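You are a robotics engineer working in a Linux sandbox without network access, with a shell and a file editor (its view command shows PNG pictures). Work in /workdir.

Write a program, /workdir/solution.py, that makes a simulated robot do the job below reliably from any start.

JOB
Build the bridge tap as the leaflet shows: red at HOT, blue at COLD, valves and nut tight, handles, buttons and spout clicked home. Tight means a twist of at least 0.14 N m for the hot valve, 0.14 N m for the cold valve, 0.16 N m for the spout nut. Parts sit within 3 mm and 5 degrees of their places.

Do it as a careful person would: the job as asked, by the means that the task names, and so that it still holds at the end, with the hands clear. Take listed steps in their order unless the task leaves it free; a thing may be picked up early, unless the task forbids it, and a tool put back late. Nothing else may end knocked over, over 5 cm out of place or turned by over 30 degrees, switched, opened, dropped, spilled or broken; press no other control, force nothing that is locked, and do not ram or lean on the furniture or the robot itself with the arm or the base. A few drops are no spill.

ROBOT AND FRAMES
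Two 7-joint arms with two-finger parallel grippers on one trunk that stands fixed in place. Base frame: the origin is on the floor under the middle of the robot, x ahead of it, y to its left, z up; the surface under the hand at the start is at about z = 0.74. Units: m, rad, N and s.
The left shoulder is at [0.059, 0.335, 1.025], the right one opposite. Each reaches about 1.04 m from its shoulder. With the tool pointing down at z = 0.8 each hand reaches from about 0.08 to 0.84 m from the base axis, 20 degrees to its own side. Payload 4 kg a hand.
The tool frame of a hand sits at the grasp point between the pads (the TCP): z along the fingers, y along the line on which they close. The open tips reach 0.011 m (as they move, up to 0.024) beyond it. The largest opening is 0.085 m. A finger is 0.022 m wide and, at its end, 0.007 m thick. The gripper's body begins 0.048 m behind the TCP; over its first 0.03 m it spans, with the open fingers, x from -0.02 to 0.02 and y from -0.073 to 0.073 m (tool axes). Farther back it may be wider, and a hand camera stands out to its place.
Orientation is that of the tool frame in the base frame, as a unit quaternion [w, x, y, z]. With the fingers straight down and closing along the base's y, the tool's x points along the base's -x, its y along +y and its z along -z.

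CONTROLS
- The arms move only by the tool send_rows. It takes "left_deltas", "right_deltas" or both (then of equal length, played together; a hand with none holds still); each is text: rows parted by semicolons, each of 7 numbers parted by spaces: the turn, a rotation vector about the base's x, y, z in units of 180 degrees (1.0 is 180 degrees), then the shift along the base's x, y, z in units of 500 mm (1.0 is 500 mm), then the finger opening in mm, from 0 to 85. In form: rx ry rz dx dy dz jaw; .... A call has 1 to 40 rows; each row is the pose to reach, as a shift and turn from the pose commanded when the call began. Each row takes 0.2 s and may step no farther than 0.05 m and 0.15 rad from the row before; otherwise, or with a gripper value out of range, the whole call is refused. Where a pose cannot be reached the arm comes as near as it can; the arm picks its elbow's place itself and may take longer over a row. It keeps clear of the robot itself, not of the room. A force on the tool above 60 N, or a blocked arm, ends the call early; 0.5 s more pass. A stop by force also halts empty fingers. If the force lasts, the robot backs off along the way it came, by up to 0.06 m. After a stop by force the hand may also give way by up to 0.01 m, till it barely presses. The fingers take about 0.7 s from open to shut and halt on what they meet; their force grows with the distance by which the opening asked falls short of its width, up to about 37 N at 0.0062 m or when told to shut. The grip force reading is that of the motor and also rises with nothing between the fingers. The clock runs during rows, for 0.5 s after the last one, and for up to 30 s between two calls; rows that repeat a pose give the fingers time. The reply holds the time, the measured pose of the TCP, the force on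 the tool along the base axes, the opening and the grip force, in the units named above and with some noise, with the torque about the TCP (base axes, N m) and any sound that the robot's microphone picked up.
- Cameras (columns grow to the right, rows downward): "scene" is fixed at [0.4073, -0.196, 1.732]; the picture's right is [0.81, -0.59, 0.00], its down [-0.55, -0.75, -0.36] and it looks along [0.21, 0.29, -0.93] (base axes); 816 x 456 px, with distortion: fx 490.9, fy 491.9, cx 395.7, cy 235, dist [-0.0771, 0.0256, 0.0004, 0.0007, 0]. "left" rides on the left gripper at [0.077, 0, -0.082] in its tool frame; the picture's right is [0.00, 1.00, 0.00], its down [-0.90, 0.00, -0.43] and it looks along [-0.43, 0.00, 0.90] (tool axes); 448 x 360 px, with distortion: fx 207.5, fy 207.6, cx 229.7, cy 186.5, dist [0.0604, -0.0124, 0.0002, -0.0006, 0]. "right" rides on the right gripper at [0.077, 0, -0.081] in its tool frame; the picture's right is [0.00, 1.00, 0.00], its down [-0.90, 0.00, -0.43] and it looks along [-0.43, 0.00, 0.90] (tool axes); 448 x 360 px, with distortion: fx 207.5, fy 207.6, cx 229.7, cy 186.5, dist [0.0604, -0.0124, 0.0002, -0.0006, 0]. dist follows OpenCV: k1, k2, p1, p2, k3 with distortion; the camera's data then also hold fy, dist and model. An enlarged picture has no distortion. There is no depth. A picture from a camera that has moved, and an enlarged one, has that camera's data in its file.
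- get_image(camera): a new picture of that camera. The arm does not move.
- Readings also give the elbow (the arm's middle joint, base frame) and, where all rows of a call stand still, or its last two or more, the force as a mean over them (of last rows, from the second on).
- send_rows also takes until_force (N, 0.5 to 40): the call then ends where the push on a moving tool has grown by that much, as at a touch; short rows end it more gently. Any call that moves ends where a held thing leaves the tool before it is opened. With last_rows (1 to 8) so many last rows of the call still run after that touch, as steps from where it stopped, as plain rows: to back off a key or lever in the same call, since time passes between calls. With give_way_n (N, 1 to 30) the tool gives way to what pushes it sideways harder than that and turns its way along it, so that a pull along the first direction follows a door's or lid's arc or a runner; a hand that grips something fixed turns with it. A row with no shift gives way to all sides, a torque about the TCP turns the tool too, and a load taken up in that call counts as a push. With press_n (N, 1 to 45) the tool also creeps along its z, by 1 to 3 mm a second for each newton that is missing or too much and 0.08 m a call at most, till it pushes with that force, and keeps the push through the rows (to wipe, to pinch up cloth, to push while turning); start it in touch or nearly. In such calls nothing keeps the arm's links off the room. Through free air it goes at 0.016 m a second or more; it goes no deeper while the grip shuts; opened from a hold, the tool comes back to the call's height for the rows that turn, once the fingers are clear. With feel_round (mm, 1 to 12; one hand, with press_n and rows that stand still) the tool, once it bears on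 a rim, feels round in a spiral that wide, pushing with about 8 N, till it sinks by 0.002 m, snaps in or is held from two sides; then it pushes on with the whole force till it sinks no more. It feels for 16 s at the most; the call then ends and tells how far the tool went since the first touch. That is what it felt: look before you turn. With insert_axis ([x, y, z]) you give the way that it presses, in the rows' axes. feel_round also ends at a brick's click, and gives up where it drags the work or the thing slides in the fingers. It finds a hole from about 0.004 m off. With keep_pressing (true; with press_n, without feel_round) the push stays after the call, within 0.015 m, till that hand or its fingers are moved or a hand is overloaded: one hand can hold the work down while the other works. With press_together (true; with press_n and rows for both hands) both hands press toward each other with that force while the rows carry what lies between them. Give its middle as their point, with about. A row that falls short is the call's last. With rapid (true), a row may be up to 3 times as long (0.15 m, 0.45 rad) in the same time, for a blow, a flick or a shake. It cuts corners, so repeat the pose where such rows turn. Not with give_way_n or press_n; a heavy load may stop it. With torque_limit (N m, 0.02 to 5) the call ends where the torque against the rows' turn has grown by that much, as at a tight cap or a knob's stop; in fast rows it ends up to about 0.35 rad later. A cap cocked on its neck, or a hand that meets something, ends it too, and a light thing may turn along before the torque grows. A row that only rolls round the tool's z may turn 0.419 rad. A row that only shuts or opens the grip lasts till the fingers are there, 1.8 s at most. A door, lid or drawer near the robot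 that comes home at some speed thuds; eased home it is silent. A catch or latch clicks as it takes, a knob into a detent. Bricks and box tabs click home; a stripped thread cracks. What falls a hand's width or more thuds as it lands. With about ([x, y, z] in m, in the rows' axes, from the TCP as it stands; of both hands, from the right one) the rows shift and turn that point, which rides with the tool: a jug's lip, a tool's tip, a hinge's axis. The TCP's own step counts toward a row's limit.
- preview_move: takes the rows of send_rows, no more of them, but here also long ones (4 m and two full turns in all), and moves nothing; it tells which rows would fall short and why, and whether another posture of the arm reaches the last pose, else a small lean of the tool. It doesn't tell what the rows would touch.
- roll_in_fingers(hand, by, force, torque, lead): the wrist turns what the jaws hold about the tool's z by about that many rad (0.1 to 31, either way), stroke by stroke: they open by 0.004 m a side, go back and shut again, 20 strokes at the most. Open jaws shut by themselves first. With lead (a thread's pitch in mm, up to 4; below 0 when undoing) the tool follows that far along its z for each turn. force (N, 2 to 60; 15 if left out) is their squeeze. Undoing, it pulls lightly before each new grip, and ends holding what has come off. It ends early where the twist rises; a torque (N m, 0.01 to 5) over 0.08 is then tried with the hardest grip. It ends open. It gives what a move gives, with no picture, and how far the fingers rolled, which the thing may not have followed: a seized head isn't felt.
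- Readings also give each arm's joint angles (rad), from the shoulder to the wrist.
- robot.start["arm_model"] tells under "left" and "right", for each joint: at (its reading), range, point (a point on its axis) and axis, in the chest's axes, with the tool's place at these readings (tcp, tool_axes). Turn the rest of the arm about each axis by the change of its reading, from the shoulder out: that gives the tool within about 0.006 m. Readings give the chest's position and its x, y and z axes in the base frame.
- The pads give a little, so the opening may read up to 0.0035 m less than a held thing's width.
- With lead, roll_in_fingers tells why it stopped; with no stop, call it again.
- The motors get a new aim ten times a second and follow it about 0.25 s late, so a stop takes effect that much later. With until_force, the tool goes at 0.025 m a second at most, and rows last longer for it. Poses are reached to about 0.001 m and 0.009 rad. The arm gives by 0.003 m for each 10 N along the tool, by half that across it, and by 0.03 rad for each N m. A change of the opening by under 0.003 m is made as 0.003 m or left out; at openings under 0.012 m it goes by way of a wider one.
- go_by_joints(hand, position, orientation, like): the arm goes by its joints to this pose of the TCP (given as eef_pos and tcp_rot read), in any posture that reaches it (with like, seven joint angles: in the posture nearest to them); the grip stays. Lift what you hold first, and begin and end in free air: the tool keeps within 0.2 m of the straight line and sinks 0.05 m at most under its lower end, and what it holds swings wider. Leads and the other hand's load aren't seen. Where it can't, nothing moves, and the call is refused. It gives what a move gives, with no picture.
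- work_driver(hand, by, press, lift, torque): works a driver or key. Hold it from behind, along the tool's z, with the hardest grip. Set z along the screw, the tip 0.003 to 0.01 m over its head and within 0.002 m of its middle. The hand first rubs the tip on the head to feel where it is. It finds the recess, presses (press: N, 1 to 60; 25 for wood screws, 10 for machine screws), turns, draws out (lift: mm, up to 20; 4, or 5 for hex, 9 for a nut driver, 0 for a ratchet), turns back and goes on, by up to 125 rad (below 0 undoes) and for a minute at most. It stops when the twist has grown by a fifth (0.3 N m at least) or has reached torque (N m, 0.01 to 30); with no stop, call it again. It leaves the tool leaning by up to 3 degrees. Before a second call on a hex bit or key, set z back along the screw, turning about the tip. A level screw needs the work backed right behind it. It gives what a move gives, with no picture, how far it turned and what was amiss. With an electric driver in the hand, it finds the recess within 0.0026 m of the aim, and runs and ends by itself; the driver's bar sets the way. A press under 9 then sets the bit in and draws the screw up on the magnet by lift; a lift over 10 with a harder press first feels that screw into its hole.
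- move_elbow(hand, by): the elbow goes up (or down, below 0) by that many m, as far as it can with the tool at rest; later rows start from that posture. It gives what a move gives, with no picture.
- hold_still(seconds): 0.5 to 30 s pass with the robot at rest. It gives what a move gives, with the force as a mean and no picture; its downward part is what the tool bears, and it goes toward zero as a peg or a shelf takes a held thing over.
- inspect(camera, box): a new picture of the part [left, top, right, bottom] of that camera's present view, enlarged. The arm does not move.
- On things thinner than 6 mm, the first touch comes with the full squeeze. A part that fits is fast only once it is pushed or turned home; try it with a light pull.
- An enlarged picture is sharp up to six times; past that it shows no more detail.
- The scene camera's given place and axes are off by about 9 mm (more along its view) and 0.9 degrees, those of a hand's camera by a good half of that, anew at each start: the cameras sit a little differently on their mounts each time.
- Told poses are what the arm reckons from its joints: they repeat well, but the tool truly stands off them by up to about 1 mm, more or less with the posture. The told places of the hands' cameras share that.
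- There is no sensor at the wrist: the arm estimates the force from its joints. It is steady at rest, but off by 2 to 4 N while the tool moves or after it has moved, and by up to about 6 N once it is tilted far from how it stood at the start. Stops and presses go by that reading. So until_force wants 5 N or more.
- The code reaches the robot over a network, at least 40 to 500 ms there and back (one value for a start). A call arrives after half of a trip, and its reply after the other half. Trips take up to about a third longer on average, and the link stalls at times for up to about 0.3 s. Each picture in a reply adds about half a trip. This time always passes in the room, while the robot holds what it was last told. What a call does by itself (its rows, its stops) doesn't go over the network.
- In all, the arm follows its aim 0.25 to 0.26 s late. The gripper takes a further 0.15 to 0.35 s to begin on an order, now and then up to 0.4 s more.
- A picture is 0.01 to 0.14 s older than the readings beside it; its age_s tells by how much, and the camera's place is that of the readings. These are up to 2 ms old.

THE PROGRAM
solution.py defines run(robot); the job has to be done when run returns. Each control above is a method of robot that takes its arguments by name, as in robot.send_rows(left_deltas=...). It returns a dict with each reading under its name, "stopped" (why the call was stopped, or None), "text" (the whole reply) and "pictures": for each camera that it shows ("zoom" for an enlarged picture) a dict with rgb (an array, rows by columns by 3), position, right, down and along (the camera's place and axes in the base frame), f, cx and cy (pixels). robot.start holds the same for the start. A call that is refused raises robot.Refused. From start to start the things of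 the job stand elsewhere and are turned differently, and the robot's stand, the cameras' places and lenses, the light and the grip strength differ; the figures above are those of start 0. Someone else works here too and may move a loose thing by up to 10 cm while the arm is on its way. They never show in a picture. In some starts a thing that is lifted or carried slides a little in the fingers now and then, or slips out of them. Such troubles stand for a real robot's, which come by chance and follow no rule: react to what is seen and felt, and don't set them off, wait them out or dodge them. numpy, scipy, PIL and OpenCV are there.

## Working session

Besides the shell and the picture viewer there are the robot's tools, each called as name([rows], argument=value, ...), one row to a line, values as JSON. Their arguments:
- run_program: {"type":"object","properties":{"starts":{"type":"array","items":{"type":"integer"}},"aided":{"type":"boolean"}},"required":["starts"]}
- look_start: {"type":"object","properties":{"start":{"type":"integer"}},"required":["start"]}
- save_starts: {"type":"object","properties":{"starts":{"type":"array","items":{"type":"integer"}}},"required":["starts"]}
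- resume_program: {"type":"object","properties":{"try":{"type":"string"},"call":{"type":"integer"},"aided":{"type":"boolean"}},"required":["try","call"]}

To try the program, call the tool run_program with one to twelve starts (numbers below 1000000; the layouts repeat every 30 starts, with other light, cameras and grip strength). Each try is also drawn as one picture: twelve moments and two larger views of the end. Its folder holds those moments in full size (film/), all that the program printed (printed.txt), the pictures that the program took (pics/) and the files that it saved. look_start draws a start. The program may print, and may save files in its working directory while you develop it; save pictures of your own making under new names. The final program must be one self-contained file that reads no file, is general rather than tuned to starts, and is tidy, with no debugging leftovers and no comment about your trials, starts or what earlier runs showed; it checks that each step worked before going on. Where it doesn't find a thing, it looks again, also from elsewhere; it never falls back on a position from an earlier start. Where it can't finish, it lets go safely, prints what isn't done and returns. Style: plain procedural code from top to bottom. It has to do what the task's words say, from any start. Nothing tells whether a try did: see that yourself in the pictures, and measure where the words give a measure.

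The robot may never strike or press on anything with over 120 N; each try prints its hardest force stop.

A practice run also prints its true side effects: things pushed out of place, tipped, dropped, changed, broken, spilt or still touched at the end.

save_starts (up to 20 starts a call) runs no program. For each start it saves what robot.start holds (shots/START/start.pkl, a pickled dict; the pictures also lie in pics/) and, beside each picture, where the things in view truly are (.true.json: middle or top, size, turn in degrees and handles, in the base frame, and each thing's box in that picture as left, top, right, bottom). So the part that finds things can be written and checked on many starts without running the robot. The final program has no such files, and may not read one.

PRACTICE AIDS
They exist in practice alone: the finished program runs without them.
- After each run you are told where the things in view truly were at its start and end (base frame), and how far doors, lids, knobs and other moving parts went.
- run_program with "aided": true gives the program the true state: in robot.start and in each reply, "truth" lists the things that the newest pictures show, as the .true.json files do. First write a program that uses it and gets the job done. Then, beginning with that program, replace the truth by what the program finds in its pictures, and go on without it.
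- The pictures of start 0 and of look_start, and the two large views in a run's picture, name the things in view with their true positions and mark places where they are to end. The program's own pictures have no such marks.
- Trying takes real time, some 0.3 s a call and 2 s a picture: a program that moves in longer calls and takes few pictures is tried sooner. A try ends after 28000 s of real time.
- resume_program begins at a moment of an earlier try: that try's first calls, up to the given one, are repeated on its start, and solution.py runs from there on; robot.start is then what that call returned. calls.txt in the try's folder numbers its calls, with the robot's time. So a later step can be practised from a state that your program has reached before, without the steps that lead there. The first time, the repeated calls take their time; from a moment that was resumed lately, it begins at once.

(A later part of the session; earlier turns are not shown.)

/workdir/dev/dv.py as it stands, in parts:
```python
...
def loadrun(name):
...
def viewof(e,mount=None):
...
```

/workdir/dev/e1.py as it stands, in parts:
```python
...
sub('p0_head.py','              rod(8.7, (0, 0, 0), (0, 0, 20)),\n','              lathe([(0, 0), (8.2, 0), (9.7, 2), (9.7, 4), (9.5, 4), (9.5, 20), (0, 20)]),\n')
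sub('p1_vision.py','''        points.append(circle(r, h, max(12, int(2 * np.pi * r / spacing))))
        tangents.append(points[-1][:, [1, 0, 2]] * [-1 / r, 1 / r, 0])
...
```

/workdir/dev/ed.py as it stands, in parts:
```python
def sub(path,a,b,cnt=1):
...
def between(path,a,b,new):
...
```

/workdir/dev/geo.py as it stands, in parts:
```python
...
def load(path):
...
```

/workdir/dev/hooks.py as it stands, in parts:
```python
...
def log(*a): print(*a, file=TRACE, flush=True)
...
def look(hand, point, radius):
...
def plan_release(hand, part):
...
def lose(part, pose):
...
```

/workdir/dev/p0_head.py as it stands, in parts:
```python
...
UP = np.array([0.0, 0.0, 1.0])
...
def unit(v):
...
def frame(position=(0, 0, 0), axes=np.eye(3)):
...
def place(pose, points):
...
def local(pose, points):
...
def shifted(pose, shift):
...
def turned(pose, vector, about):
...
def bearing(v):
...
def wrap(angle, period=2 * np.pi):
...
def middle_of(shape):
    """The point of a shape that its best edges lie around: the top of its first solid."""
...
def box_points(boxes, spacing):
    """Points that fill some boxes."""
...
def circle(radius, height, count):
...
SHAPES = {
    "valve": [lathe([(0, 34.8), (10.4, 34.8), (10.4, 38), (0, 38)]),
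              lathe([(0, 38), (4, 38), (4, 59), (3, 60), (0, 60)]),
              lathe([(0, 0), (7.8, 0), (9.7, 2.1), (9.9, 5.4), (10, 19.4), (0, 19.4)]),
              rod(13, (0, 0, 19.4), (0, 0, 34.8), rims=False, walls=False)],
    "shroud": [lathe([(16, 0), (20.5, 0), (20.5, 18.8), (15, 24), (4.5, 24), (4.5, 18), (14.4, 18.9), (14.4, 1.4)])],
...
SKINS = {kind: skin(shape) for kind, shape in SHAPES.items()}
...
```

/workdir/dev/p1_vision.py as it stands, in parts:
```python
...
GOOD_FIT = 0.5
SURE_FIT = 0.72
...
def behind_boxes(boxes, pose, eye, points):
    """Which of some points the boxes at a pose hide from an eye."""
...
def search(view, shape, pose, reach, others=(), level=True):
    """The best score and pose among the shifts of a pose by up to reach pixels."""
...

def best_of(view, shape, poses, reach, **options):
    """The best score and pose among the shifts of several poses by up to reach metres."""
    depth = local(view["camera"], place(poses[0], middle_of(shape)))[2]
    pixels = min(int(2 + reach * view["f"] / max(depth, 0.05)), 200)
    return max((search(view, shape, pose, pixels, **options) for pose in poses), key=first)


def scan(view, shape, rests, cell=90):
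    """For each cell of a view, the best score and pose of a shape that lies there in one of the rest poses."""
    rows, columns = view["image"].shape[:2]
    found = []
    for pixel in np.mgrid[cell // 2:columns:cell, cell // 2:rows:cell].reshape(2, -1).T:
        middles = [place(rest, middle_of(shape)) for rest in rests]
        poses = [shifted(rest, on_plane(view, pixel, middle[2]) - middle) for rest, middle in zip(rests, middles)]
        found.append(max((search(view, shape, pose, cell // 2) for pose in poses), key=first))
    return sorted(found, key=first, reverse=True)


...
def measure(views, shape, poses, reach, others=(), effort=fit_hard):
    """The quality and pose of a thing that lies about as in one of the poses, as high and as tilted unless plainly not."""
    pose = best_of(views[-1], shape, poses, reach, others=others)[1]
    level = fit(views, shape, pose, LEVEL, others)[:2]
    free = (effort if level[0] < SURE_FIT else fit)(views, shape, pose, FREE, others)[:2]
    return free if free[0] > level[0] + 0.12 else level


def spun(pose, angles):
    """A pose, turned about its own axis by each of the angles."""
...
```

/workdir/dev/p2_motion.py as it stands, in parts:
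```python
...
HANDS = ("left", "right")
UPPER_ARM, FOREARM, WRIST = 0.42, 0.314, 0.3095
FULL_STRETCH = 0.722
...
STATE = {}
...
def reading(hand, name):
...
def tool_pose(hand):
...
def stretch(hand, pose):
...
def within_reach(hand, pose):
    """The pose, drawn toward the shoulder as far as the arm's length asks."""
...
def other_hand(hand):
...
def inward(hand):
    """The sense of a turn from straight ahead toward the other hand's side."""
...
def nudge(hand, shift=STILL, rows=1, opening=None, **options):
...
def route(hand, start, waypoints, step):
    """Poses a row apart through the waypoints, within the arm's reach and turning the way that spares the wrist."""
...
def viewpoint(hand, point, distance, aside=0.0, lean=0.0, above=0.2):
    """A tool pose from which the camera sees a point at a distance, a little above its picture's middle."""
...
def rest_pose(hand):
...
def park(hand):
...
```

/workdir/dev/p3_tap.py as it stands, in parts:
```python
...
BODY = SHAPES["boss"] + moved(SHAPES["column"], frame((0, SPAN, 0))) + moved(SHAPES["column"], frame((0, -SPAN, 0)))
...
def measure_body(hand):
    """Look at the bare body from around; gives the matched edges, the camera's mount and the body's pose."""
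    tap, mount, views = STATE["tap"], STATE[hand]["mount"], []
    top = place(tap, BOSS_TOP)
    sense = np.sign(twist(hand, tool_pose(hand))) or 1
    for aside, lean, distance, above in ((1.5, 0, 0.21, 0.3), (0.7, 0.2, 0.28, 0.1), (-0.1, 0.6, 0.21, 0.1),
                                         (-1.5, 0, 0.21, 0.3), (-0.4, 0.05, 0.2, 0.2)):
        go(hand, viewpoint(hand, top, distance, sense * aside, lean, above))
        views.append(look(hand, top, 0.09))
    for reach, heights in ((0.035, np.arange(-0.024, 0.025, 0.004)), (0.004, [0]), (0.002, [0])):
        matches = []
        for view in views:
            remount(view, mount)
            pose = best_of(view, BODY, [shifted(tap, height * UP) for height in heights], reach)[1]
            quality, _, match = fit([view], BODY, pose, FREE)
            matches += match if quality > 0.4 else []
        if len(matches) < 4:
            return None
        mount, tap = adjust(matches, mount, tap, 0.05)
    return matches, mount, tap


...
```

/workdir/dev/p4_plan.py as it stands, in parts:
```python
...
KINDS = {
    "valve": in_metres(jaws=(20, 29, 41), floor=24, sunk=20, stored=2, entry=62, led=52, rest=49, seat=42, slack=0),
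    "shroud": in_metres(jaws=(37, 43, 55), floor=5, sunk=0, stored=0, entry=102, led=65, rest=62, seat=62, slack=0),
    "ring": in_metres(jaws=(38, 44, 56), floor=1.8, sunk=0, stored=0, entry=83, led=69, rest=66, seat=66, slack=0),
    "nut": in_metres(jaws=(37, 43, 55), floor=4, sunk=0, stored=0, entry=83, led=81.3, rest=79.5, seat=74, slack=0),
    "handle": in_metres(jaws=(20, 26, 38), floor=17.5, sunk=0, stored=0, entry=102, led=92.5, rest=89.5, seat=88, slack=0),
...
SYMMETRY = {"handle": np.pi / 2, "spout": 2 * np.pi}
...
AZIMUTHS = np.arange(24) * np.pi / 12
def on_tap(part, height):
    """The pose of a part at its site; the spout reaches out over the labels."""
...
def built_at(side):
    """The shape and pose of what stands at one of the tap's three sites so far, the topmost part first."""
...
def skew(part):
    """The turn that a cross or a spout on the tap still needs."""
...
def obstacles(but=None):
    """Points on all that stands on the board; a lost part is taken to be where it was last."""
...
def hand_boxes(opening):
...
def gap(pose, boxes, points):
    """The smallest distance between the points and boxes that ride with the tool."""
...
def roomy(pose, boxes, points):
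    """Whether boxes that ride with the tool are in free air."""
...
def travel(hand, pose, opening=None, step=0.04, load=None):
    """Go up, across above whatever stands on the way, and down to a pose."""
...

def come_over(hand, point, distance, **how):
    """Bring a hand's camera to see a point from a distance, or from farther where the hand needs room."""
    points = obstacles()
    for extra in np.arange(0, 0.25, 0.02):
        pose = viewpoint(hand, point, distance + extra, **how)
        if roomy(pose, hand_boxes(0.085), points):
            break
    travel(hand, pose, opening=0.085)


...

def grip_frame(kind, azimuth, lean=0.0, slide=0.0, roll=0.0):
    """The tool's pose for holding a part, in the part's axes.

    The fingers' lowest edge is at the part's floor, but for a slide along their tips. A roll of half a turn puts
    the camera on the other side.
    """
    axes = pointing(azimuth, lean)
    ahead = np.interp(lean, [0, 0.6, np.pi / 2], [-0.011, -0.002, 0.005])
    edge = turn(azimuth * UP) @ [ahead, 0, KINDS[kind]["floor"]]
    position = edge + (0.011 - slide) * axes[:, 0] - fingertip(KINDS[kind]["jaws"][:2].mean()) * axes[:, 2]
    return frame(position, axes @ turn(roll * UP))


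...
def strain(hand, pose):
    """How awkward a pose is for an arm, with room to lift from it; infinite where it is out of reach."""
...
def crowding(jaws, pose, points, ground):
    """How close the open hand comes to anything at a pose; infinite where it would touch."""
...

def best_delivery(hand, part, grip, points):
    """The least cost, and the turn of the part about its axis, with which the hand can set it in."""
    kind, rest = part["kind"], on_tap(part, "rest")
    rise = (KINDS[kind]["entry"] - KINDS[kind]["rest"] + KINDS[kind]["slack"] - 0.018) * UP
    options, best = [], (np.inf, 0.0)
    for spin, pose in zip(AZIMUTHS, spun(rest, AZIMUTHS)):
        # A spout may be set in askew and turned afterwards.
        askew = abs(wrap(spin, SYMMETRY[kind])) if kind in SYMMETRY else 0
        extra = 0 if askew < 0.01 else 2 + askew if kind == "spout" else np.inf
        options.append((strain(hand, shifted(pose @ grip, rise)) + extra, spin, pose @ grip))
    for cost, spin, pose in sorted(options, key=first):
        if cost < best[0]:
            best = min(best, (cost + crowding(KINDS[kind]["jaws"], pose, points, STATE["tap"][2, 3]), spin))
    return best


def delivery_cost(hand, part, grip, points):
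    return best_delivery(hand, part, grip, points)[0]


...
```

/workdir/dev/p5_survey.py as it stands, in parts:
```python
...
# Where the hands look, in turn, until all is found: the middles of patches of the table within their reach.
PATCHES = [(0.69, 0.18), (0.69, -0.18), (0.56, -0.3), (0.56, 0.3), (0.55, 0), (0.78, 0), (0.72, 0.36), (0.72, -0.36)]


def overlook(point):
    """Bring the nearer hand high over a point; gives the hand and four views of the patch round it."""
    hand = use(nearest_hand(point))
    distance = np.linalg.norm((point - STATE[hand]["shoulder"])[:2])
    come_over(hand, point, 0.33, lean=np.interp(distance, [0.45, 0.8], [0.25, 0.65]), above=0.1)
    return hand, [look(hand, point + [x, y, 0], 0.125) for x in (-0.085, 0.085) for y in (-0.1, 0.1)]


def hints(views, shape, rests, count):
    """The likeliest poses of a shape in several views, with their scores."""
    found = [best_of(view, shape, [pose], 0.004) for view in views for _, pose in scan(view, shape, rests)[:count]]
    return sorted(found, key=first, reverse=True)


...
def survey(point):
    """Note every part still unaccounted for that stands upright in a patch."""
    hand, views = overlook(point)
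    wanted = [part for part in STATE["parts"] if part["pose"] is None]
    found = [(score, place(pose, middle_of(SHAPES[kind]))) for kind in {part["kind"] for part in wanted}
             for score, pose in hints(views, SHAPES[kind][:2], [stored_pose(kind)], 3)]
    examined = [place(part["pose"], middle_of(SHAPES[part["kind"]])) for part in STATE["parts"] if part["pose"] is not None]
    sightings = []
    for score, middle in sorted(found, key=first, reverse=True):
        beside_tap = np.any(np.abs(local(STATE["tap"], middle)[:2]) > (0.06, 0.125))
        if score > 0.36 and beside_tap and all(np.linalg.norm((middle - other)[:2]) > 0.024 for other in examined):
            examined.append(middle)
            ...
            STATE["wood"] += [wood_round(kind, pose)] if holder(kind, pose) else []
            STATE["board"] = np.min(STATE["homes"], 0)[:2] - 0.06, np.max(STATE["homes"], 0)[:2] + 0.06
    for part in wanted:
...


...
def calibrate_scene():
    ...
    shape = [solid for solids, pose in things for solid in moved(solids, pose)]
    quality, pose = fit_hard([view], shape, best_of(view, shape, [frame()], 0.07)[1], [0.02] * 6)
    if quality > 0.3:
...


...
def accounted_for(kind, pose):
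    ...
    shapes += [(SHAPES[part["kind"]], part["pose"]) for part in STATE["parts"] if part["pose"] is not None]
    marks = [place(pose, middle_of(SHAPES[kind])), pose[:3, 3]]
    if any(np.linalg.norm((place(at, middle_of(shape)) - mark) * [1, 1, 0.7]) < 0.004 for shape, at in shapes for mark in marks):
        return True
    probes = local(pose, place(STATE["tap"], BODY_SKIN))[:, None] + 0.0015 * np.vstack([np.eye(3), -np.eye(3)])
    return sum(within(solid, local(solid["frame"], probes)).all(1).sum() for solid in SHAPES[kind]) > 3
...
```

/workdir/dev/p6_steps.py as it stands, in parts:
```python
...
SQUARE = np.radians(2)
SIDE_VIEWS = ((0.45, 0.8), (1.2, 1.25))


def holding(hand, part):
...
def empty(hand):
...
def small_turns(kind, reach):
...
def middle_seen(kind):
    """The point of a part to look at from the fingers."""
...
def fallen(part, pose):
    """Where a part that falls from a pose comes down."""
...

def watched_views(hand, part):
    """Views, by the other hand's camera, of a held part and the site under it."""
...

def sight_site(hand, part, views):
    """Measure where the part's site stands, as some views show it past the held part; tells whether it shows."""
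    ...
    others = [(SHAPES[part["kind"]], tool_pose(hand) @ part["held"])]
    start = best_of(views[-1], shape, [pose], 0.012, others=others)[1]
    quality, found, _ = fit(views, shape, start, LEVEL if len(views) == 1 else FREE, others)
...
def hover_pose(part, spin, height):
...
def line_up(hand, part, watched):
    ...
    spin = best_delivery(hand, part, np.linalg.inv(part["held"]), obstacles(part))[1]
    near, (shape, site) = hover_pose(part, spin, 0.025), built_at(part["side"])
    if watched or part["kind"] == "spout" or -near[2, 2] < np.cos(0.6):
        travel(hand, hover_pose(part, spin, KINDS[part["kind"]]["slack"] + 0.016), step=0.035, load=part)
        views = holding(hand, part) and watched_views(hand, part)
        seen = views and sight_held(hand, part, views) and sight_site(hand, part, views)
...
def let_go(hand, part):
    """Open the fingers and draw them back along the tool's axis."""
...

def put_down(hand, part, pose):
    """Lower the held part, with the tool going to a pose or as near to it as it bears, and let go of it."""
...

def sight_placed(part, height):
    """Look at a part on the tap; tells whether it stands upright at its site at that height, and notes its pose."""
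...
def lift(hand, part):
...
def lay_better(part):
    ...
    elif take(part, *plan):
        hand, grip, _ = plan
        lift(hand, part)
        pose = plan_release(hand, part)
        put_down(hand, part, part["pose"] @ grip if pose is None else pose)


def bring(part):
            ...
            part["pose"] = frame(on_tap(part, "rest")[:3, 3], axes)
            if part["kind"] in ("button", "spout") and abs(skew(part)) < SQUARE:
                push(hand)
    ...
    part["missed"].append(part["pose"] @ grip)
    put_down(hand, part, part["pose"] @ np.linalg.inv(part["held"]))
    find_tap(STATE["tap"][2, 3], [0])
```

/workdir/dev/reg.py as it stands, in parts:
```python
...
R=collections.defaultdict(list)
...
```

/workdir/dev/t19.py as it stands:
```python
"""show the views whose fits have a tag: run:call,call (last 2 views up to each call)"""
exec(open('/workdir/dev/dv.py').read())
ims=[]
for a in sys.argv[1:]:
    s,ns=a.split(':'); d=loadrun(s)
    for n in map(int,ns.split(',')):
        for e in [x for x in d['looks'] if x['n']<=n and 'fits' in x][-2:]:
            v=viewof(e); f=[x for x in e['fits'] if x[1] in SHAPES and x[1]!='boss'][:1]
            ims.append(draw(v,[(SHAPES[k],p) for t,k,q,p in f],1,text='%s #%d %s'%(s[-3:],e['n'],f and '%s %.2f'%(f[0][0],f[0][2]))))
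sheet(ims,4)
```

View /workdir/pics/a.png

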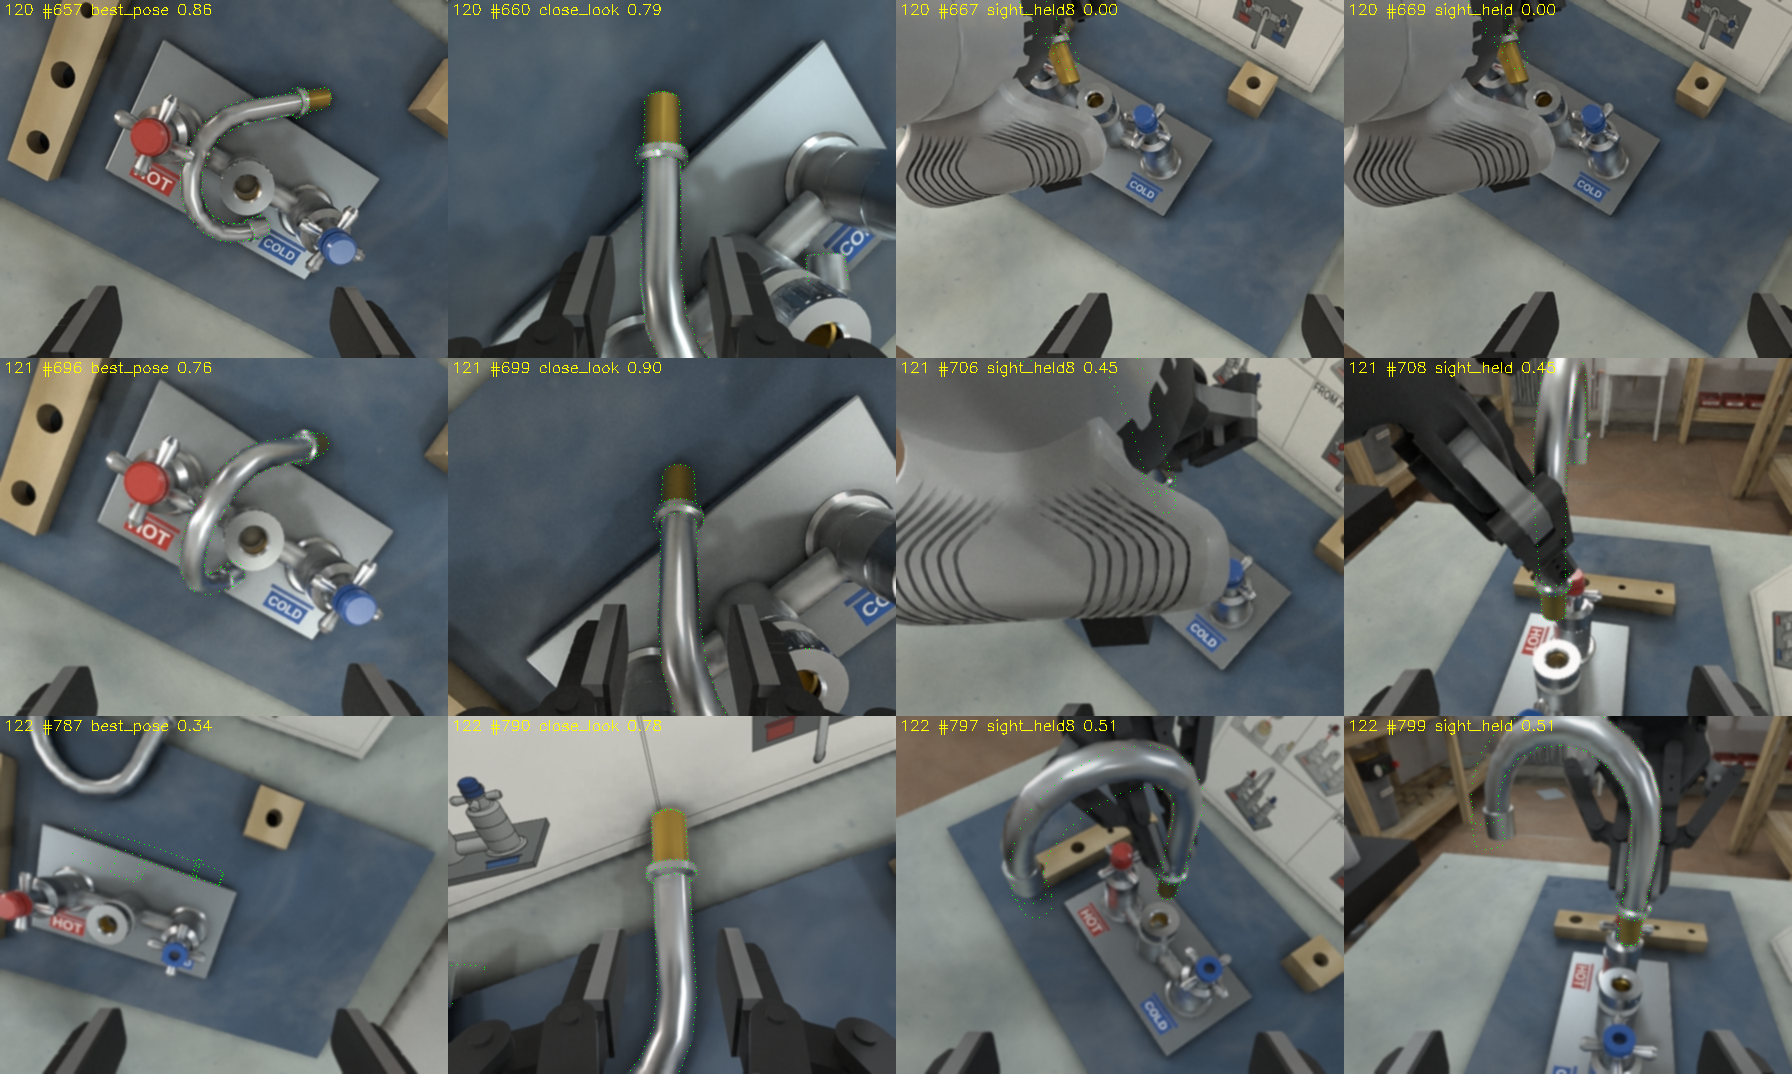

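```bash
cd /workdir; python3 dev/t19.py 027_start120:705,719 027_start124:693,504 027_start123:449,453; sed -n '/PART 10/,$p' runs/027_start120/trace.txt | grep -v CHANGES | sed -n '8,32p' | cut -c1-210
```

```text
  plan proper_grips delivery_cost [0.014 0.021 0.033] ('left', 'lean 0.80 cam -0.72 tilt 0.37 twist -0.27') cpu 0.3
  close_look   #660 1265s spout  q 0.79 [762.8 -29.4 758.2] tilt 61>131 yaw -145.2 | [0.675, -0.009, 0.785] 0.725 y-73.0 t61
  sight_held8  #670 1280s spout  q 0.00 [664.3  -0.3 897.2] tilt 0>0 yaw 105.0 | [0.682, 0.059, 0.931] 0.832 y160.0 t45
  sight_held8  #677 1289s spout  q 0.00 [664.3   0.1 897. ] tilt 0>-0 yaw 105.0 | [0.682, 0.059, 0.932] 0.833 y160.0 t45
  sight_held8  #684 1299s spout  q 0.00 [664.8  -0.  896.9] tilt 0>0 yaw 104.9 | [0.682, 0.059, 0.932] 0.832 y160.0 t45
   ! #687 1310s ['bring', 'put_down'] {'stopped': "stopped in row 9 (left hand): the force on the tool changed by as much as was asked; the commanded pose now lies on the row's line, as far along as the tool 
  LOST #687 1310s spout [ 0.675 -0.009  0.778] ['put_down'] [0.0181, 0.0851]
  find_tap     #695 1315s site   q 0.72 [665.6   0.4 751. ] tilt 0>-0 yaw 0.0 | [0.665, 0.0, 0.792] 0.751 y-90.0 t0
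  best_pose    #703 1330s spout  q 0.73 [768.4 -29.5 758.5] tilt 73>138 yaw -133.8 | [0.676, -0.019, 0.779] 0.739 y-56.0 t72
  LOCATE #703 1330s spout [0.645 0.001 0.763] found cpu 9
  plan proper_grips delivery_cost None None cpu 0.4
  plan any_grips None [0.009 0.022 0.03 ] ('left', 'lean 0.97 cam -0.82 tilt 0.30 twist -0.27') cpu 7.5
  close_look   #705 1349s spout  q 0.74 [767.5 -28.8 758.5] tilt 73>138 yaw -136.7 | [0.676, -0.019, 0.779] 0.739 y-56.0 t72
  release ('[ 684.7 -217.   772.4] tilt 90>165 yaw -105.1', 'tool tilt 0.60') cpu 0.2
   ! #709 1356s ['put_down', 'travel'] {'stopped': 'stopped in row 9 (left hand): the held thing left the tool', 'heard': 'thud'}
  LOST #709 1356s spout [ 0.645 -0.089  0.766] ['put_down'] [0.0, 0.0851]
  best_pose    #719 1370s spout  q 0.73 [751.7 -87.  759.4] tilt 74>107 yaw -163.6 | [0.678, -0.032, 0.778] 0.741 y-84.0 t74
  LOCATE #719 1370s spout [ 0.654 -0.005  0.763] found cpu 5
  plan proper_grips delivery_cost None None cpu 0.3
  plan any_grips None None None cpu 6.7
  LOST #719 1370s spout [ 0.678 -0.032  0.778] ['lay_better'] [0.0851, 0.0851]
  best_pose    #727 1394s spout  q 0.74 [751.1 -86.3 759.9] tilt 74>107 yaw -163.6 | [0.678, -0.032, 0.778] 0.741 y-84.0 t74
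  LOCATE #727 1394s spout [ 0.654 -0.005  0.763] found cpu 5
  plan proper_grips delivery_cost None None cpu 0.4
  plan any_grips None None None cpu 6.3
```

View /workdir/pics/a.png

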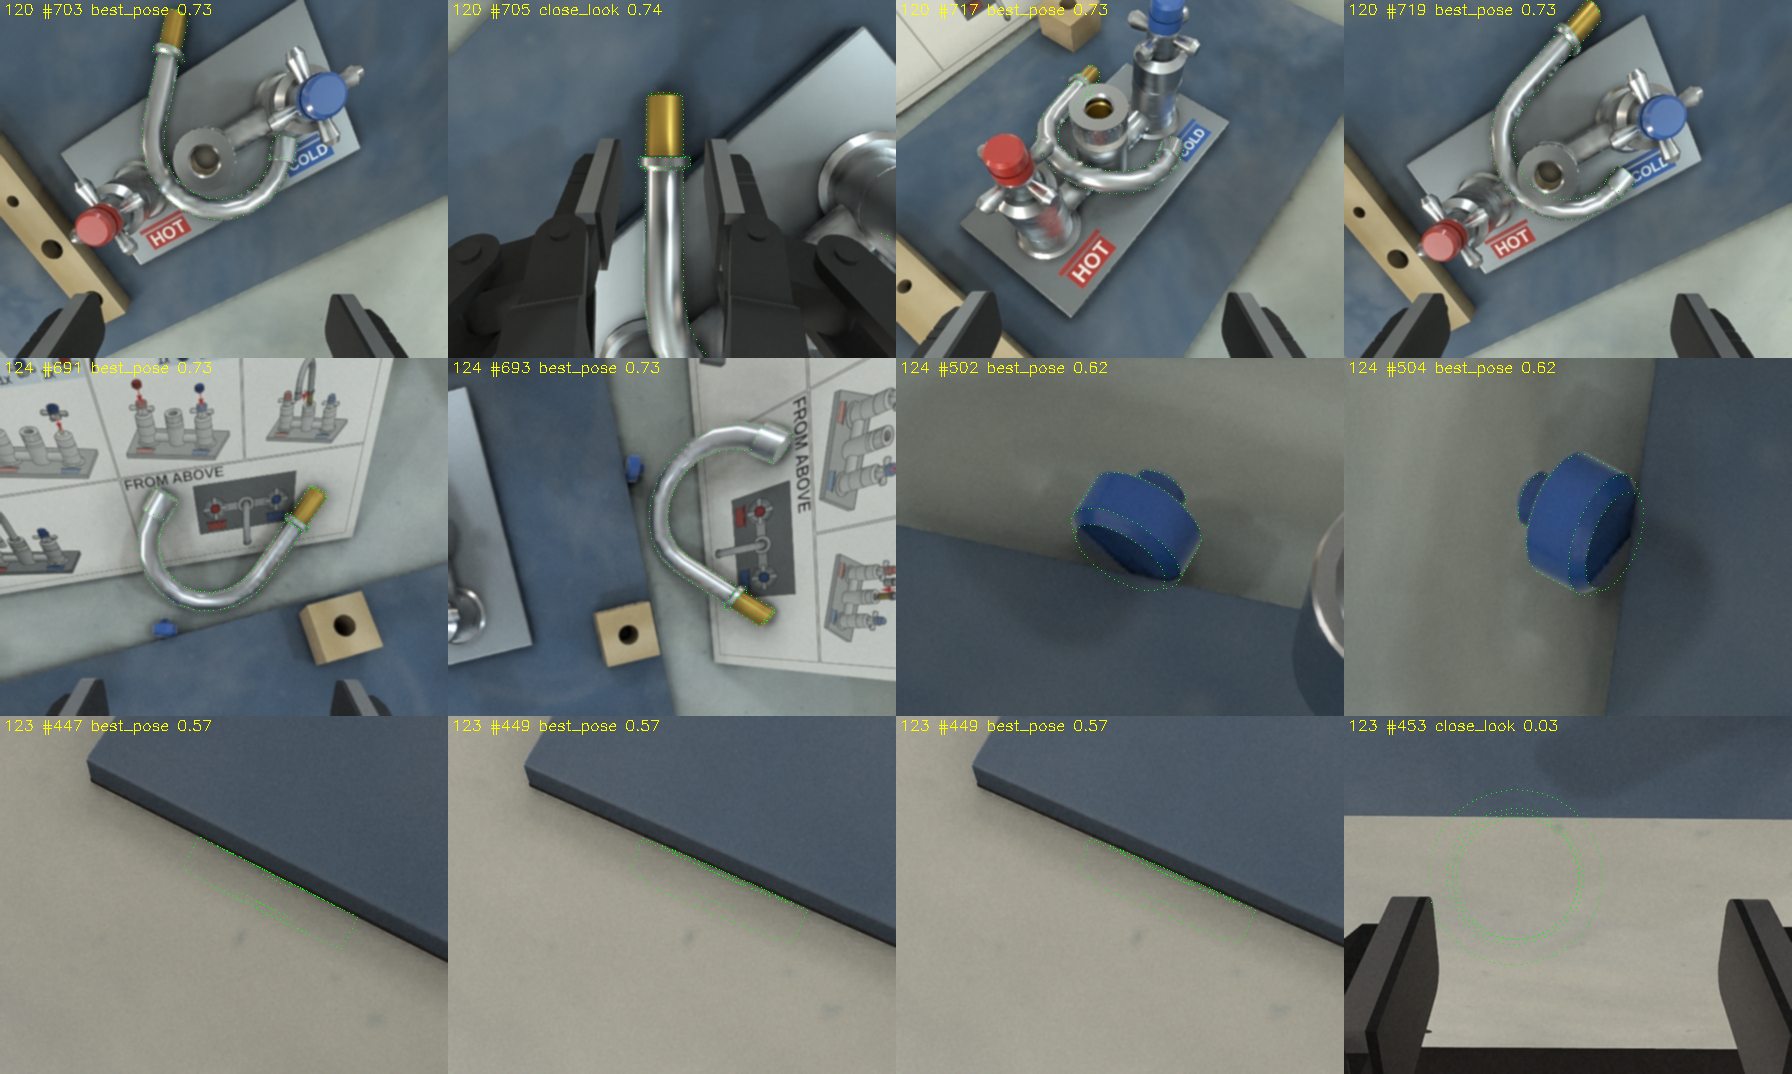

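```bash
cd /workdir; cat > /tmp/a.py <<'E'
exec(open('/workdir/dev/dv.py').read())
import re,os
for r in sorted(glob.glob('/workdir/runs/019_*')+glob.glob('/workdir/runs/02[24]_*')):
    d=pickle.load(open(r+'/log.pkl','rb')); L=d['log']
    for i,e in enumerate(L):
        rep=e['reply']
        if e['control']=='send_rows' and ('left the tool' in str(rep.get('stopped')) or ('thud' in str(rep.get('heard')))):
            h='left' if 'left_deltas' in e['arguments'] else 'right'
            j=max(k for k in range(i) if 'close_on' in L[k]['tag'] and L[k]['control']=='send_rows')
            p0=np.array(L[j]['reply'][h+'_eef_pos']); p=np.array(rep[h+'_eef_pos']); w=L[j]['reply'][h+'_grip_width']
            print(r[-12:],e['n'],e['tag'][-4:-2],'w %.0f'%(w*1e3),'from',p0.round(3),'moved',((p-p0)*1e3).round(),'dt %.1f'%(rep['clock']-L[j]['reply']['clock']),re.findall(r'row \d+',str(rep.get('stopped'))),'of',e['arguments'][h+'_deltas'].count(';')+1,rep.get('heard'))
E
python3 /tmp/a.py; for r in 019_start16 019_start24 022_start35; do python3 - <<E
import pickle
d=pickle.load(open('/workdir/runs/$r/log.pkl','rb'))
t=[t for e in d['log'] if e['truth'] for t in e['truth'] if t['name']=='swivel spout']
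print('$r',t[-1]['centre'],t[-1]['tilt'],t[-1]['yaw'])
E
done
```

```text
/019_start23 190 ['set_in', 'travel'] w 41 from [0.675 0.27  0.78 ] moved [-17. -58.  74.] dt 2.9 ['row 5'] of 9 None
/019_start25 192 ['set_in', 'travel'] w 41 from [0.595 0.269 0.78 ] moved [ 16. -96.  90.] dt 3.0 ['row 6'] of 9 None
/019_start26 189 ['set_in', 'travel'] w 41 from [0.674 0.27  0.778] moved [-27. -94.  91.] dt 2.8 ['row 6'] of 9 None
/019_start28 222 ['set_in', 'travel'] w 42 from [0.754 0.27  0.776] moved [-50. -94. 118.] dt 3.0 ['row 8'] of 14 thud
/022_start35 241 ['line_up', 'travel'] w 40 from [ 0.569 -0.185  0.778] moved [13. 35. 68.] dt 2.3 ['row 4'] of 9 None
/022_start36 235 ['line_up', 'travel'] w 40 from [ 0.569 -0.185  0.778] moved [ 47. 137. 100.] dt 3.5 ['row 8'] of 9 None
/022_start38 319 ['line_up', 'travel'] w 24 from [ 0.594 -0.281  0.795] moved [  0.  -0. 110.] dt 2.6 ['row 4'] of 16 None
024_start106 119 ['bring', 'lift'] w 26 from [0.594 0.18  0.802] moved [ 0.  0. 30.] dt 1.2 ['row 3'] of 3 None
024_start106 253 ['line_up', 'travel'] w 40 from [ 0.57  -0.186  0.778] moved [ 55. 161. 107.] dt 3.3 ['row 9'] of 9 None
024_start113 214 ['line_up', 'travel'] w 42 from [0.755 0.27  0.776] moved [-33. -64. 118.] dt 3.0 ['row 7'] of 14 thud
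024_start113 250 ['line_up', 'travel'] w 40 from [ 0.57  -0.186  0.778] moved [ 56. 161. 107.] dt 3.3 ['row 9'] of 9 None
024_start113 352 ['line_up', 'travel'] w 24 from [ 0.594 -0.281  0.795] moved [ 12. 126. 129.] dt 3.4 ['row 8'] of 16 thud
024_start114 349 ['bring', 'let_go'] w 22 from [0.714 0.179 0.801] moved [ -49. -254.   96.] dt 16.6 [] of 1 thud
024_start115 159 ['line_up', 'travel'] w 41 from [0.593 0.27  0.779] moved [  27. -267.  113.] dt 4.2 ['row 11'] of 13 None
024_start116 362 ['bring', 'let_go'] w 22 from [0.713 0.178 0.8  ] moved [ -50. -254.   95.] dt 12.3 [] of 1 thud
024_start117 191 ['line_up', 'travel'] w 41 from [0.674 0.27  0.779] moved [-15. -52.  70.] dt 2.9 ['row 4'] of 9 None
019_start16 [0.623, -0.271, 0.762] 92 -6.0
019_start24 [0.829, -0.108, 0.764] 97 0.0
022_start35 [0.824, -0.105, 0.762] 92 55.0
```

```bash
cd /workdir; mkdir -p dev/old/ctx9a; cp dev/p*.py dev/old/ctx9a/; cat > /tmp/a.py <<'E'
exec(open('/workdir/dev/dv.py').read())
from scipy.spatial import cKDTree
# how close did watcher get to holder, where it fell short
for run,ns in (('027_start120',(666,668)),('027_start121',(705,707)),('024_start114',(383,385))):
    d=loadrun(run); R={}
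    for e in d['log']:
        R.update(e['reply'])
        if e['n'] in ns or e['n']-1 in ns:
            if e['control']!='send_rows': continue
            STATE['readings']=R
            P={h:tool_pose(h) for h in HANDS}
            pts={h:place(P[h],box_points(hand_boxes(0.03 if R[h+'_grip_width']<0.05 else 0.085),0.01)) for h in HANDS}
            print(run,e['n'],e['tag'][-4:],e['reply']['stopped'],'gap %.3f'%cKDTree(pts['left']).query(pts['right'])[0].min(),{h:(P[h][:3,3].round(3),place(P[h],[0,0,-WRIST]).round(3)) for h in HANDS}, R['left_elbow'])
E
python3 /tmp/a.py; grep -n "^6[67][0-9]" runs/027_start120/calls.txt | sed -n 5,10p | cut -c1-200
```

```text
027_start120 666 ['travel', 'go', 'go', 'send'] None gap 0.001 {'left': (array([ 0.657, -0.007,  0.959]), array([ 0.5  , -0.162,  1.177])), 'right': (array([ 0.537, -0.231,  1.027]), array([ 0.394, -0.317,  1.288]))} [0.3151, 0.0812, 1.249]
027_start120 668 ['travel', 'go', 'go', 'send'] None gap 0.001 {'left': (array([ 0.657, -0.008,  0.959]), array([ 0.5  , -0.162,  1.177])), 'right': (array([ 0.538, -0.23 ,  1.026]), array([ 0.396, -0.317,  1.287]))} [0.3151, 0.0812, 1.249]
027_start121 705 ['travel', 'go', 'go', 'send'] None gap 0.001 {'left': (array([ 0.658, -0.007,  0.961]), array([ 0.556, -0.112,  1.233])), 'right': (array([ 0.564, -0.157,  1.036]), array([ 0.423, -0.285,  1.28 ]))} [0.346, 0.1221, 1.252]
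027_start121 707 ['travel', 'go', 'go', 'send'] None gap 0.031 {'left': (array([ 0.658, -0.007,  0.961]), array([ 0.556, -0.112,  1.233])), 'right': (array([ 0.697, -0.114,  0.979]), array([ 0.756, -0.402,  1.077]))} [0.346, 0.1221, 1.252]
024_start114 383 ['come_over', 'travel', 'go', 'send'] None gap 0.001 {'left': (array([0.551, 0.194, 0.968]), array([0.409, 0.286, 1.228])), 'right': (array([ 0.657, -0.062,  0.908]), array([0.547, 0.13 , 1.123]))} [0.1822, 0.377, 1.4251]
024_start114 385 ['come_over', 'travel', 'go', 'send'] None gap 0.000 {'left': (array([0.552, 0.194, 0.968]), array([0.411, 0.287, 1.228])), 'right': (array([ 0.657, -0.062,  0.908]), array([0.547, 0.13 , 1.123]))} [0.1839, 0.3792, 1.424]
664:664 1274.0 s send_rows
665:665 1274.8 s send_rows
666:666 1276.8 s send_rows
667:667 1276.9 s inspect
668:668 1277.8 s send_rows
669:669 1277.8 s inspect
```

```bash
cd /workdir; grep -n "best_of(" dev/p*.py dev/hooks.py dev/reg.py dev/t16.py; python3 - <<'E'
import sys; sys.path.insert(0,'dev')
from ed import *
# best_of over several views
between('p1_vision.py','def best_of(','def scan(','''def best_of(views, shape, poses, reach, **options):
    """The score and pose of the best of several poses in some views, shifted by up to reach metres to suit the last."""
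    depths = [local(view["camera"], place(poses[0], middle_of(shape)))[2] for view in views]
    pixels = [min(int(2 + reach * view["f"] / max(depth, 0.05)), 200) for view, depth in zip(views, depths)]
    found = [[search(view, shape, pose, n, **options) for view, n in zip(views, pixels)] for pose in poses]
    return max(((sum(map(first, each)), each[-1][1]) for each in found), key=first)


''')
sub('p1_vision.py','best_of(views[-1], shape, poses, reach, others=others)','best_of(views, shape, poses, reach, others=others)')
sub('p3_tap.py','best_of(view, BODY','best_of([view], BODY')
sub('p5_survey.py','best_of(view, shape, [pose], 0.004)','best_of([view], shape, [pose], 0.004)')
sub('p5_survey.py','best_of(view, shape, [frame()], 0.07)','best_of([view], shape, [frame()], 0.07)')
sub('p6_steps.py','start = best_of(views[-1], shape','start = best_of(views, shape')
# viewing poses
between('p4_plan.py','def come_over(','def grip_frame(','''def viewing_pose(hand, point, distance, aside=0.0, **how):
    """A tool pose for seeing a point from a distance, or from farther where the hand needs room."""
    points = obstacles()
    for extra in np.arange(0, 0.25, 0.02):
        pose = viewpoint(hand, point, distance + extra, aside * inward(hand), **how)
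        if roomy(pose, hand_boxes(0.085), points):
            break
    return pose


def views_from(hand, point, distance, radius, *ways):
    """Views of a point, each from as far round toward the hand's own side and as far aslant as a way says."""
    views = []
    for aside, lean in ways:
        travel(hand, viewing_pose(hand, point, distance, aside, lean=lean), opening=0.085)
        views.append(look(hand, point, radius))
    return views


''')
sub('p5_survey.py','''    come_over(hand, point, 0.33, lean=np.interp(distance, [0.45, 0.8], [0.25, 0.65]), above=0.1)
''','''    lean = np.interp(distance, [0.45, 0.8], [0.25, 0.65])
    travel(hand, viewing_pose(hand, point, 0.33, lean=lean, above=0.1), opening=0.085)
''')
between('p6_steps.py','def watched_views(','def sight_site(','''def watching_ways(hand, points, middle, distance):
    """The two ways, well apart, from which a hand best sees some points past the other hand."""
    tool, own, options = tool_pose(other_hand(hand)), box_points(hand_boxes(0.085), 0.03), []
    boxes = hand_boxes(reading(other_hand(hand), "grip_width"))
    bulk = np.vstack([boxes, [WRIST_BULK]])
    for rank, (aside, lean) in enumerate(SIDE_VIEWS + SPARE_VIEWS):
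        pose = viewing_pose(hand, middle, distance, aside, lean=lean)
        eye = (pose @ STATE[hand]["told mount"])[:3, 3]
        cramped = any(gap(tool, bulk, place(p, own)) < 0.015 for p in route(hand, rest_pose(hand), [pose], 0.04))
        hidden = behind_boxes(bulk, tool, eye, points).mean()
        options.append((hidden + 2 * cramped + 0.06 * (rank > 1), unit(eye - middle), (aside, lean)))
    pairs = [(a[0] + b[0] + 3 * max(a[1] @ b[1] - 0.8, 0), (a[2], b[2])) for a, b in itertools.combinations(options, 2)]
    return min(pairs)[1]


def watched_views(hand, part):
    """Views, by the other hand's camera, of a held part and the site under it."""
    kind, tool, watcher, (shape, site) = part["kind"], tool_pose(hand), other_hand(hand), built_at(part["side"])
    points = np.vstack([place(tool @ part["held"], SKINS[kind]), place(site, middle_of(shape) + circle(0.02, -0.02, 8))])
    middle = (points.min(0) + points.max(0)) / 2
    radius = np.linalg.norm(points - middle, axis=1).max() + 0.01
    distance = 0.19 + radius / 2
    views = views_from(watcher, middle, distance, radius, *watching_ways(watcher, points, middle, distance))
    park(watcher)
    return [dict(view, screens=[(tool, hand_boxes(reading(hand, "grip_width")))] + view["screens"]) for view in views]


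def sight_held(hand, part, views):
    """Measure how the part sits in the fingers; tells whether it is still there, and hasn't swung far round."""
    kind, shape, tool = part["kind"], SHAPES[part["kind"]], views[0]["screens"][0][0]
    expected, best = tool @ part["held"], (0, None)
    # A part may have slid between the pads, spun between them, and tipped about the line on which they close.
    tips = np.linspace(-0.9, 0.9, 15) if kind == "spout" else np.linspace(-0.5, 0.5, 11)
    stages = [(0, [0], 1, 0.005, 0.002)]
    stages += [(slide, tips, 2.5, 0.015, 0.005) for slide in np.arange(0, KINDS[kind]["slack"] + 0.01, 0.02)]
    for slide, tips, spin, reach, spread in stages:
        slid = expected @ frame(-slide * UP)
        poses = [turned(pose, tip * tool[:3, 1], place(expected, middle_seen(kind)))
                 for tip in tips for pose in spun(slid, np.multiply(small_turns(kind, 0.12), spin))]
        if best[0] < SURE_FIT:
            for pose in best_of(views, shape, poses, reach, level=False)[1], slid:
                if best[0] < SURE_FIT:
                    best = max(best, fit_hard(views, shape, pose, [spread] * 3 + [0.1] * 3, prior=slid), key=first)
    if best[0] < GOOD_FIT:
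        return False
    part.update(held=np.linalg.inv(tool) @ best[1], sure=best[0] > 0.66)
    return holding(hand, part) and best[1][:3, 2] @ expected[:3, 2] > np.cos(0.3)


''')
sub('p6_steps.py','SIDE_VIEWS = ((0.45, 0.8), (1.2, 1.25))','''SIDE_VIEWS = ((0.45, 0.8), (1.2, 1.25))
SPARE_VIEWS = ((0, 1.1), (0.6, 1.3), (1.6, 1.2), (1.1, 0.7), (1.8, 0.6), (0.7, 0.3), (-0.4, 0.7))
WRIST_BULK = [[-0.08, -0.08, -0.38], [0.08, 0.08, -0.17]]''')
sub('p6_steps.py','''    near, (shape, site) = hover_pose(part, spin, 0.025), built_at(part["side"])
''','''    near, (shape, site) = hover_pose(part, spin, 0.025), built_at(part["side"])
    if stretch(hand, near) > FULL_STRETCH + 0.01:
        return False
''')
sub('p6_steps.py','''if part["kind"] in ("button", "spout") and abs(skew(part)) < SQUARE:''','''if part["kind"] in ("button", "spout") and part["sure"] and abs(skew(part)) < SQUARE:''')
between('p6_steps.py','def put_down(','def sight_placed(','''def put_down(hand, part, back):
    """Lower the held part until it rests, back where it was taken or else on a free spot, and let go of it."""
    pose, height = None if back else plan_release(hand, part), KINDS[part["kind"]]["sunk"] + 0.012
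    pose = part["pose"] @ np.linalg.inv(part["held"]) if pose is None else pose
    travel(hand, within_reach(hand, shifted(pose, height * UP)), step=0.03, load=part)
    if not empty(hand):
        nudge(hand, pose[:3, 3] - STATE[hand]["aim"][:3, 3], rows=int(height / 0.004), until_force=8)
    lose(part, fallen(part, tool_pose(hand) @ part["held"]))
    let_go(hand, part)


''')
sub('p6_steps.py','''        hand, grip, _ = plan
        lift(hand, part)
        pose = plan_release(hand, part)
        put_down(hand, part, part["pose"] @ grip if pose is None else pose)
''','''        lift(plan[0], part)
        put_down(plan[0], part, back=False)
''')
sub('p6_steps.py','put_down(hand, part, part["pose"] @ np.linalg.inv(part["held"]))\n    find_tap','put_down(hand, part, back=part["pose"][2, 2] > 0.99)\n    find_tap')
between('p4_plan.py','def best_delivery(','def delivery_cost(','''def best_delivery(hand, part, grip, points):
    """The least cost, and the turn of the part about its axis, with which the hand can set it in."""
    kind, rest, options = part["kind"], on_tap(part, "rest"), []
    rise = (KINDS[kind]["entry"] - KINDS[kind]["rest"] + KINDS[kind]["slack"] - 0.018) * UP
    for spin, pose in zip(AZIMUTHS, spun(rest, AZIMUTHS) @ grip):
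        # A spout may be set in askew and turned afterwards. The wrist had better leave room for the other hand.
        askew = abs(wrap(spin, SYMMETRY[kind])) if kind in SYMMETRY else 0
        extra = 0 if askew < 0.01 else 2 + askew if kind == "spout" else np.inf
        crossing = 6 * max(-inward(hand) * pose[1, 2] - 0.1, 0)
        options.append((strain(hand, shifted(pose, rise)) + extra + crossing, spin, pose))
    best = np.inf, min(options, key=first)[1]
    for cost, spin, pose in sorted(options, key=first):
        if cost < best[0]:
            cost += crowding(KINDS[kind]["jaws"], pose, points, STATE["tap"][2, 3])
        best = min(best, (cost, spin), key=first)
    return best


''')
sub('p5_survey.py','np.min(STATE["homes"], 0)[:2] - 0.06, np.max(STATE["homes"], 0)[:2] + 0.06','np.min(STATE["homes"], 0)[:2] - MARGIN, np.max(STATE["homes"], 0)[:2] + MARGIN')
sub('p5_survey.py','(0.72, -0.36)]\n','(0.72, -0.36)]\n# How far the board reaches beyond the things that stand on it.\nMARGIN = (0.045, 0.065)\n')
sub('p5_survey.py','''    marks = [place(pose, middle_of(SHAPES[kind])), pose[:3, 3]]
    if any(np.linalg.norm((place(at, middle_of(shape)) - mark) * [1, 1, 0.7]) < 0.004 for shape, at in shapes for mark in marks):
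        return True
''','''    marks, radius = [place(pose, middle_of(SHAPES[kind])), pose[:3, 3]], SHAPES[kind][0]["section"][:, 0].max()
    for (shape, at), mark in itertools.product(shapes, marks):
        alike = radius < shape[0]["section"][:, 0].max() + 0.007
        if alike and np.linalg.norm((place(at, middle_of(shape)) - mark) * [1, 1, 0.7]) < 0.004:
            return True
''')
E
cat > dev/t20.py <<'E'
"""watching_ways + refit of held sightings: run:call (sight_held call)"""
exec(open('/workdir/dev/dv.py').read())
for a in sys.argv[1:]:
    run,ns=a.split(':'); d=loadrun(run)
    for n in map(int,ns.split(',')):
        es=[x for x in d['looks'] if x['n']<=n and 'fits' in x][-2:]; e=es[0]
        STATE.clear(); STATE.update(d['state']); STATE['parts']=e['parts']; STATE['tap']=e['tap']; R={}
        for x in d['log']:
            if x['n']<=e['n']: R.update(x['reply'])
        STATE['readings']=R; w=e['hand']; hand=other_hand(w); part=[p for p in e['parts'] if 'held' in p and not p['fitted']][-1]
        tool=tool_pose(hand); kind=part['kind']; shape,site=built_at(part['side'])
        points = np.vstack([place(tool @ part["held"], SKINS[kind]), place(site, middle_of(shape) + circle(0.02, -0.02, 8))])
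        middle = (points.min(0) + points.max(0)) / 2; radius = np.linalg.norm(points - middle, axis=1).max() + 0.01
        t=time.time(); ways=watching_ways(w,points,middle,0.19+radius/2)
        c,spin=best_delivery(hand,part,np.linalg.inv(part['held']),obstacles(part))
        print(run,n,kind,hand,ways,'%.1fs'%(time.time()-t),'delivery %.2f %.0f'%(c,np.degrees(spin)),'wrist',place(hover_pose(part,spin,0.05),[0,0,-WRIST]).round(2),end=' ')
        views=[viewof(x) for x in es]; views=[dict(v,screens=[(tool, hand_boxes(reading(hand, "grip_width")))]+v['screens']) for v in views]
        Q=[]; _fh=fit_hard
        def fit_hard(*a,**k): r=_fh(*a,**k); Q.append(r[0]); return r
        t=time.time(); ok=sight_held(hand,part,views); p=tool@part['held']; fit_hard=_fh
        print(ok,'q %.2f'%max(Q),(p[:3,3]*1e3).round(1),'tilt %.0f yaw %.1f'%(np.degrees(np.arccos(min(p[2,2],1))),np.degrees(bearing(p[:3,0]))),'%.0fs'%(time.time()-t))
E
python3 dev/t20.py 024_start106:453 024_start115:398 024_start114:387,447 027_start120:670 027_start121:709 027_start122:800
```

```text
dev/p1_vision.py:188:def best_of(view, shape, poses, reach, **options):
dev/p1_vision.py:270:    pose = best_of(views[-1], shape, poses, reach, others=others)[1]
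dev/p3_tap.py:45:            pose = best_of(view, BODY, [shifted(tap, height * UP) for height in heights], reach)[1]
dev/p5_survey.py:19:    found = [best_of(view, shape, [pose], 0.004) for view in views for _, pose in scan(view, shape, rests)[:count]]
dev/p5_survey.py:122:    quality, pose = fit_hard([view], shape, best_of(view, shape, [frame()], 0.07)[1], [0.02] * 6)
dev/p6_steps.py:97:            for pose in best_of(views[-1], shape, poses, reach, level=False)[1], slid:
dev/p6_steps.py:109:    start = best_of(views[-1], shape, [pose], 0.012, others=others)[1]
024_start106 453 spout right ((0.45, 0.8), (1.2, 1.25)) 0.0s delivery 0.37 0 wrist [ 0.72 -0.23  1.17] True q 0.77 [666.3  -1.7 899.7] tilt 0 yaw -179.3 0s
024_start115 398 spout right ((0.45, 0.8), (1.2, 1.25)) 0.0s delivery 0.37 0 wrist [ 0.73 -0.22  1.17] True q 0.72 [665.1  -0.7 897.8] tilt 1 yaw -171.1 0s
024_start114 387 button right ((1.2, 1.25), (0.7, 0.3)) 0.0s delivery 0.52 105 wrist [ 0.73 -0.31  1.16] False q 0.00 [665.2 -75.8 881. ] tilt 0 yaw -59.7 0s
024_start114 447 button right ((1.2, 1.25), (0.7, 0.3)) 0.0s delivery 0.02 30 wrist [ 0.41 -0.22  1.08] True q 0.53 [665.  -77.2 880.2] tilt 1 yaw 30.0 3s
027_start120 670 spout left ((1.2, 1.25), (0.7, 0.3)) 0.0s delivery 5.16 135 wrist [0.72 0.22 1.17] False q 0.00 [664.4  -0.2 897.2] tilt 0 yaw 105.0 4s
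027_start121 709 spout left ((1.2, 1.25), (0.7, 0.3)) 0.0s delivery 4.48 120 wrist [0.71 0.15 1.23] False q 0.45 [664.5  -0.5 897.4] tilt 0 yaw 89.9 10s
027_start122 800 spout left ((0.45, 0.8), (1.2, 1.25)) 0.0s delivery 0.99 0 wrist [0.66 0.24 1.16] True q 0.66 [664.6  -0.7 894.9] tilt 1 yaw 166.6 12s
```

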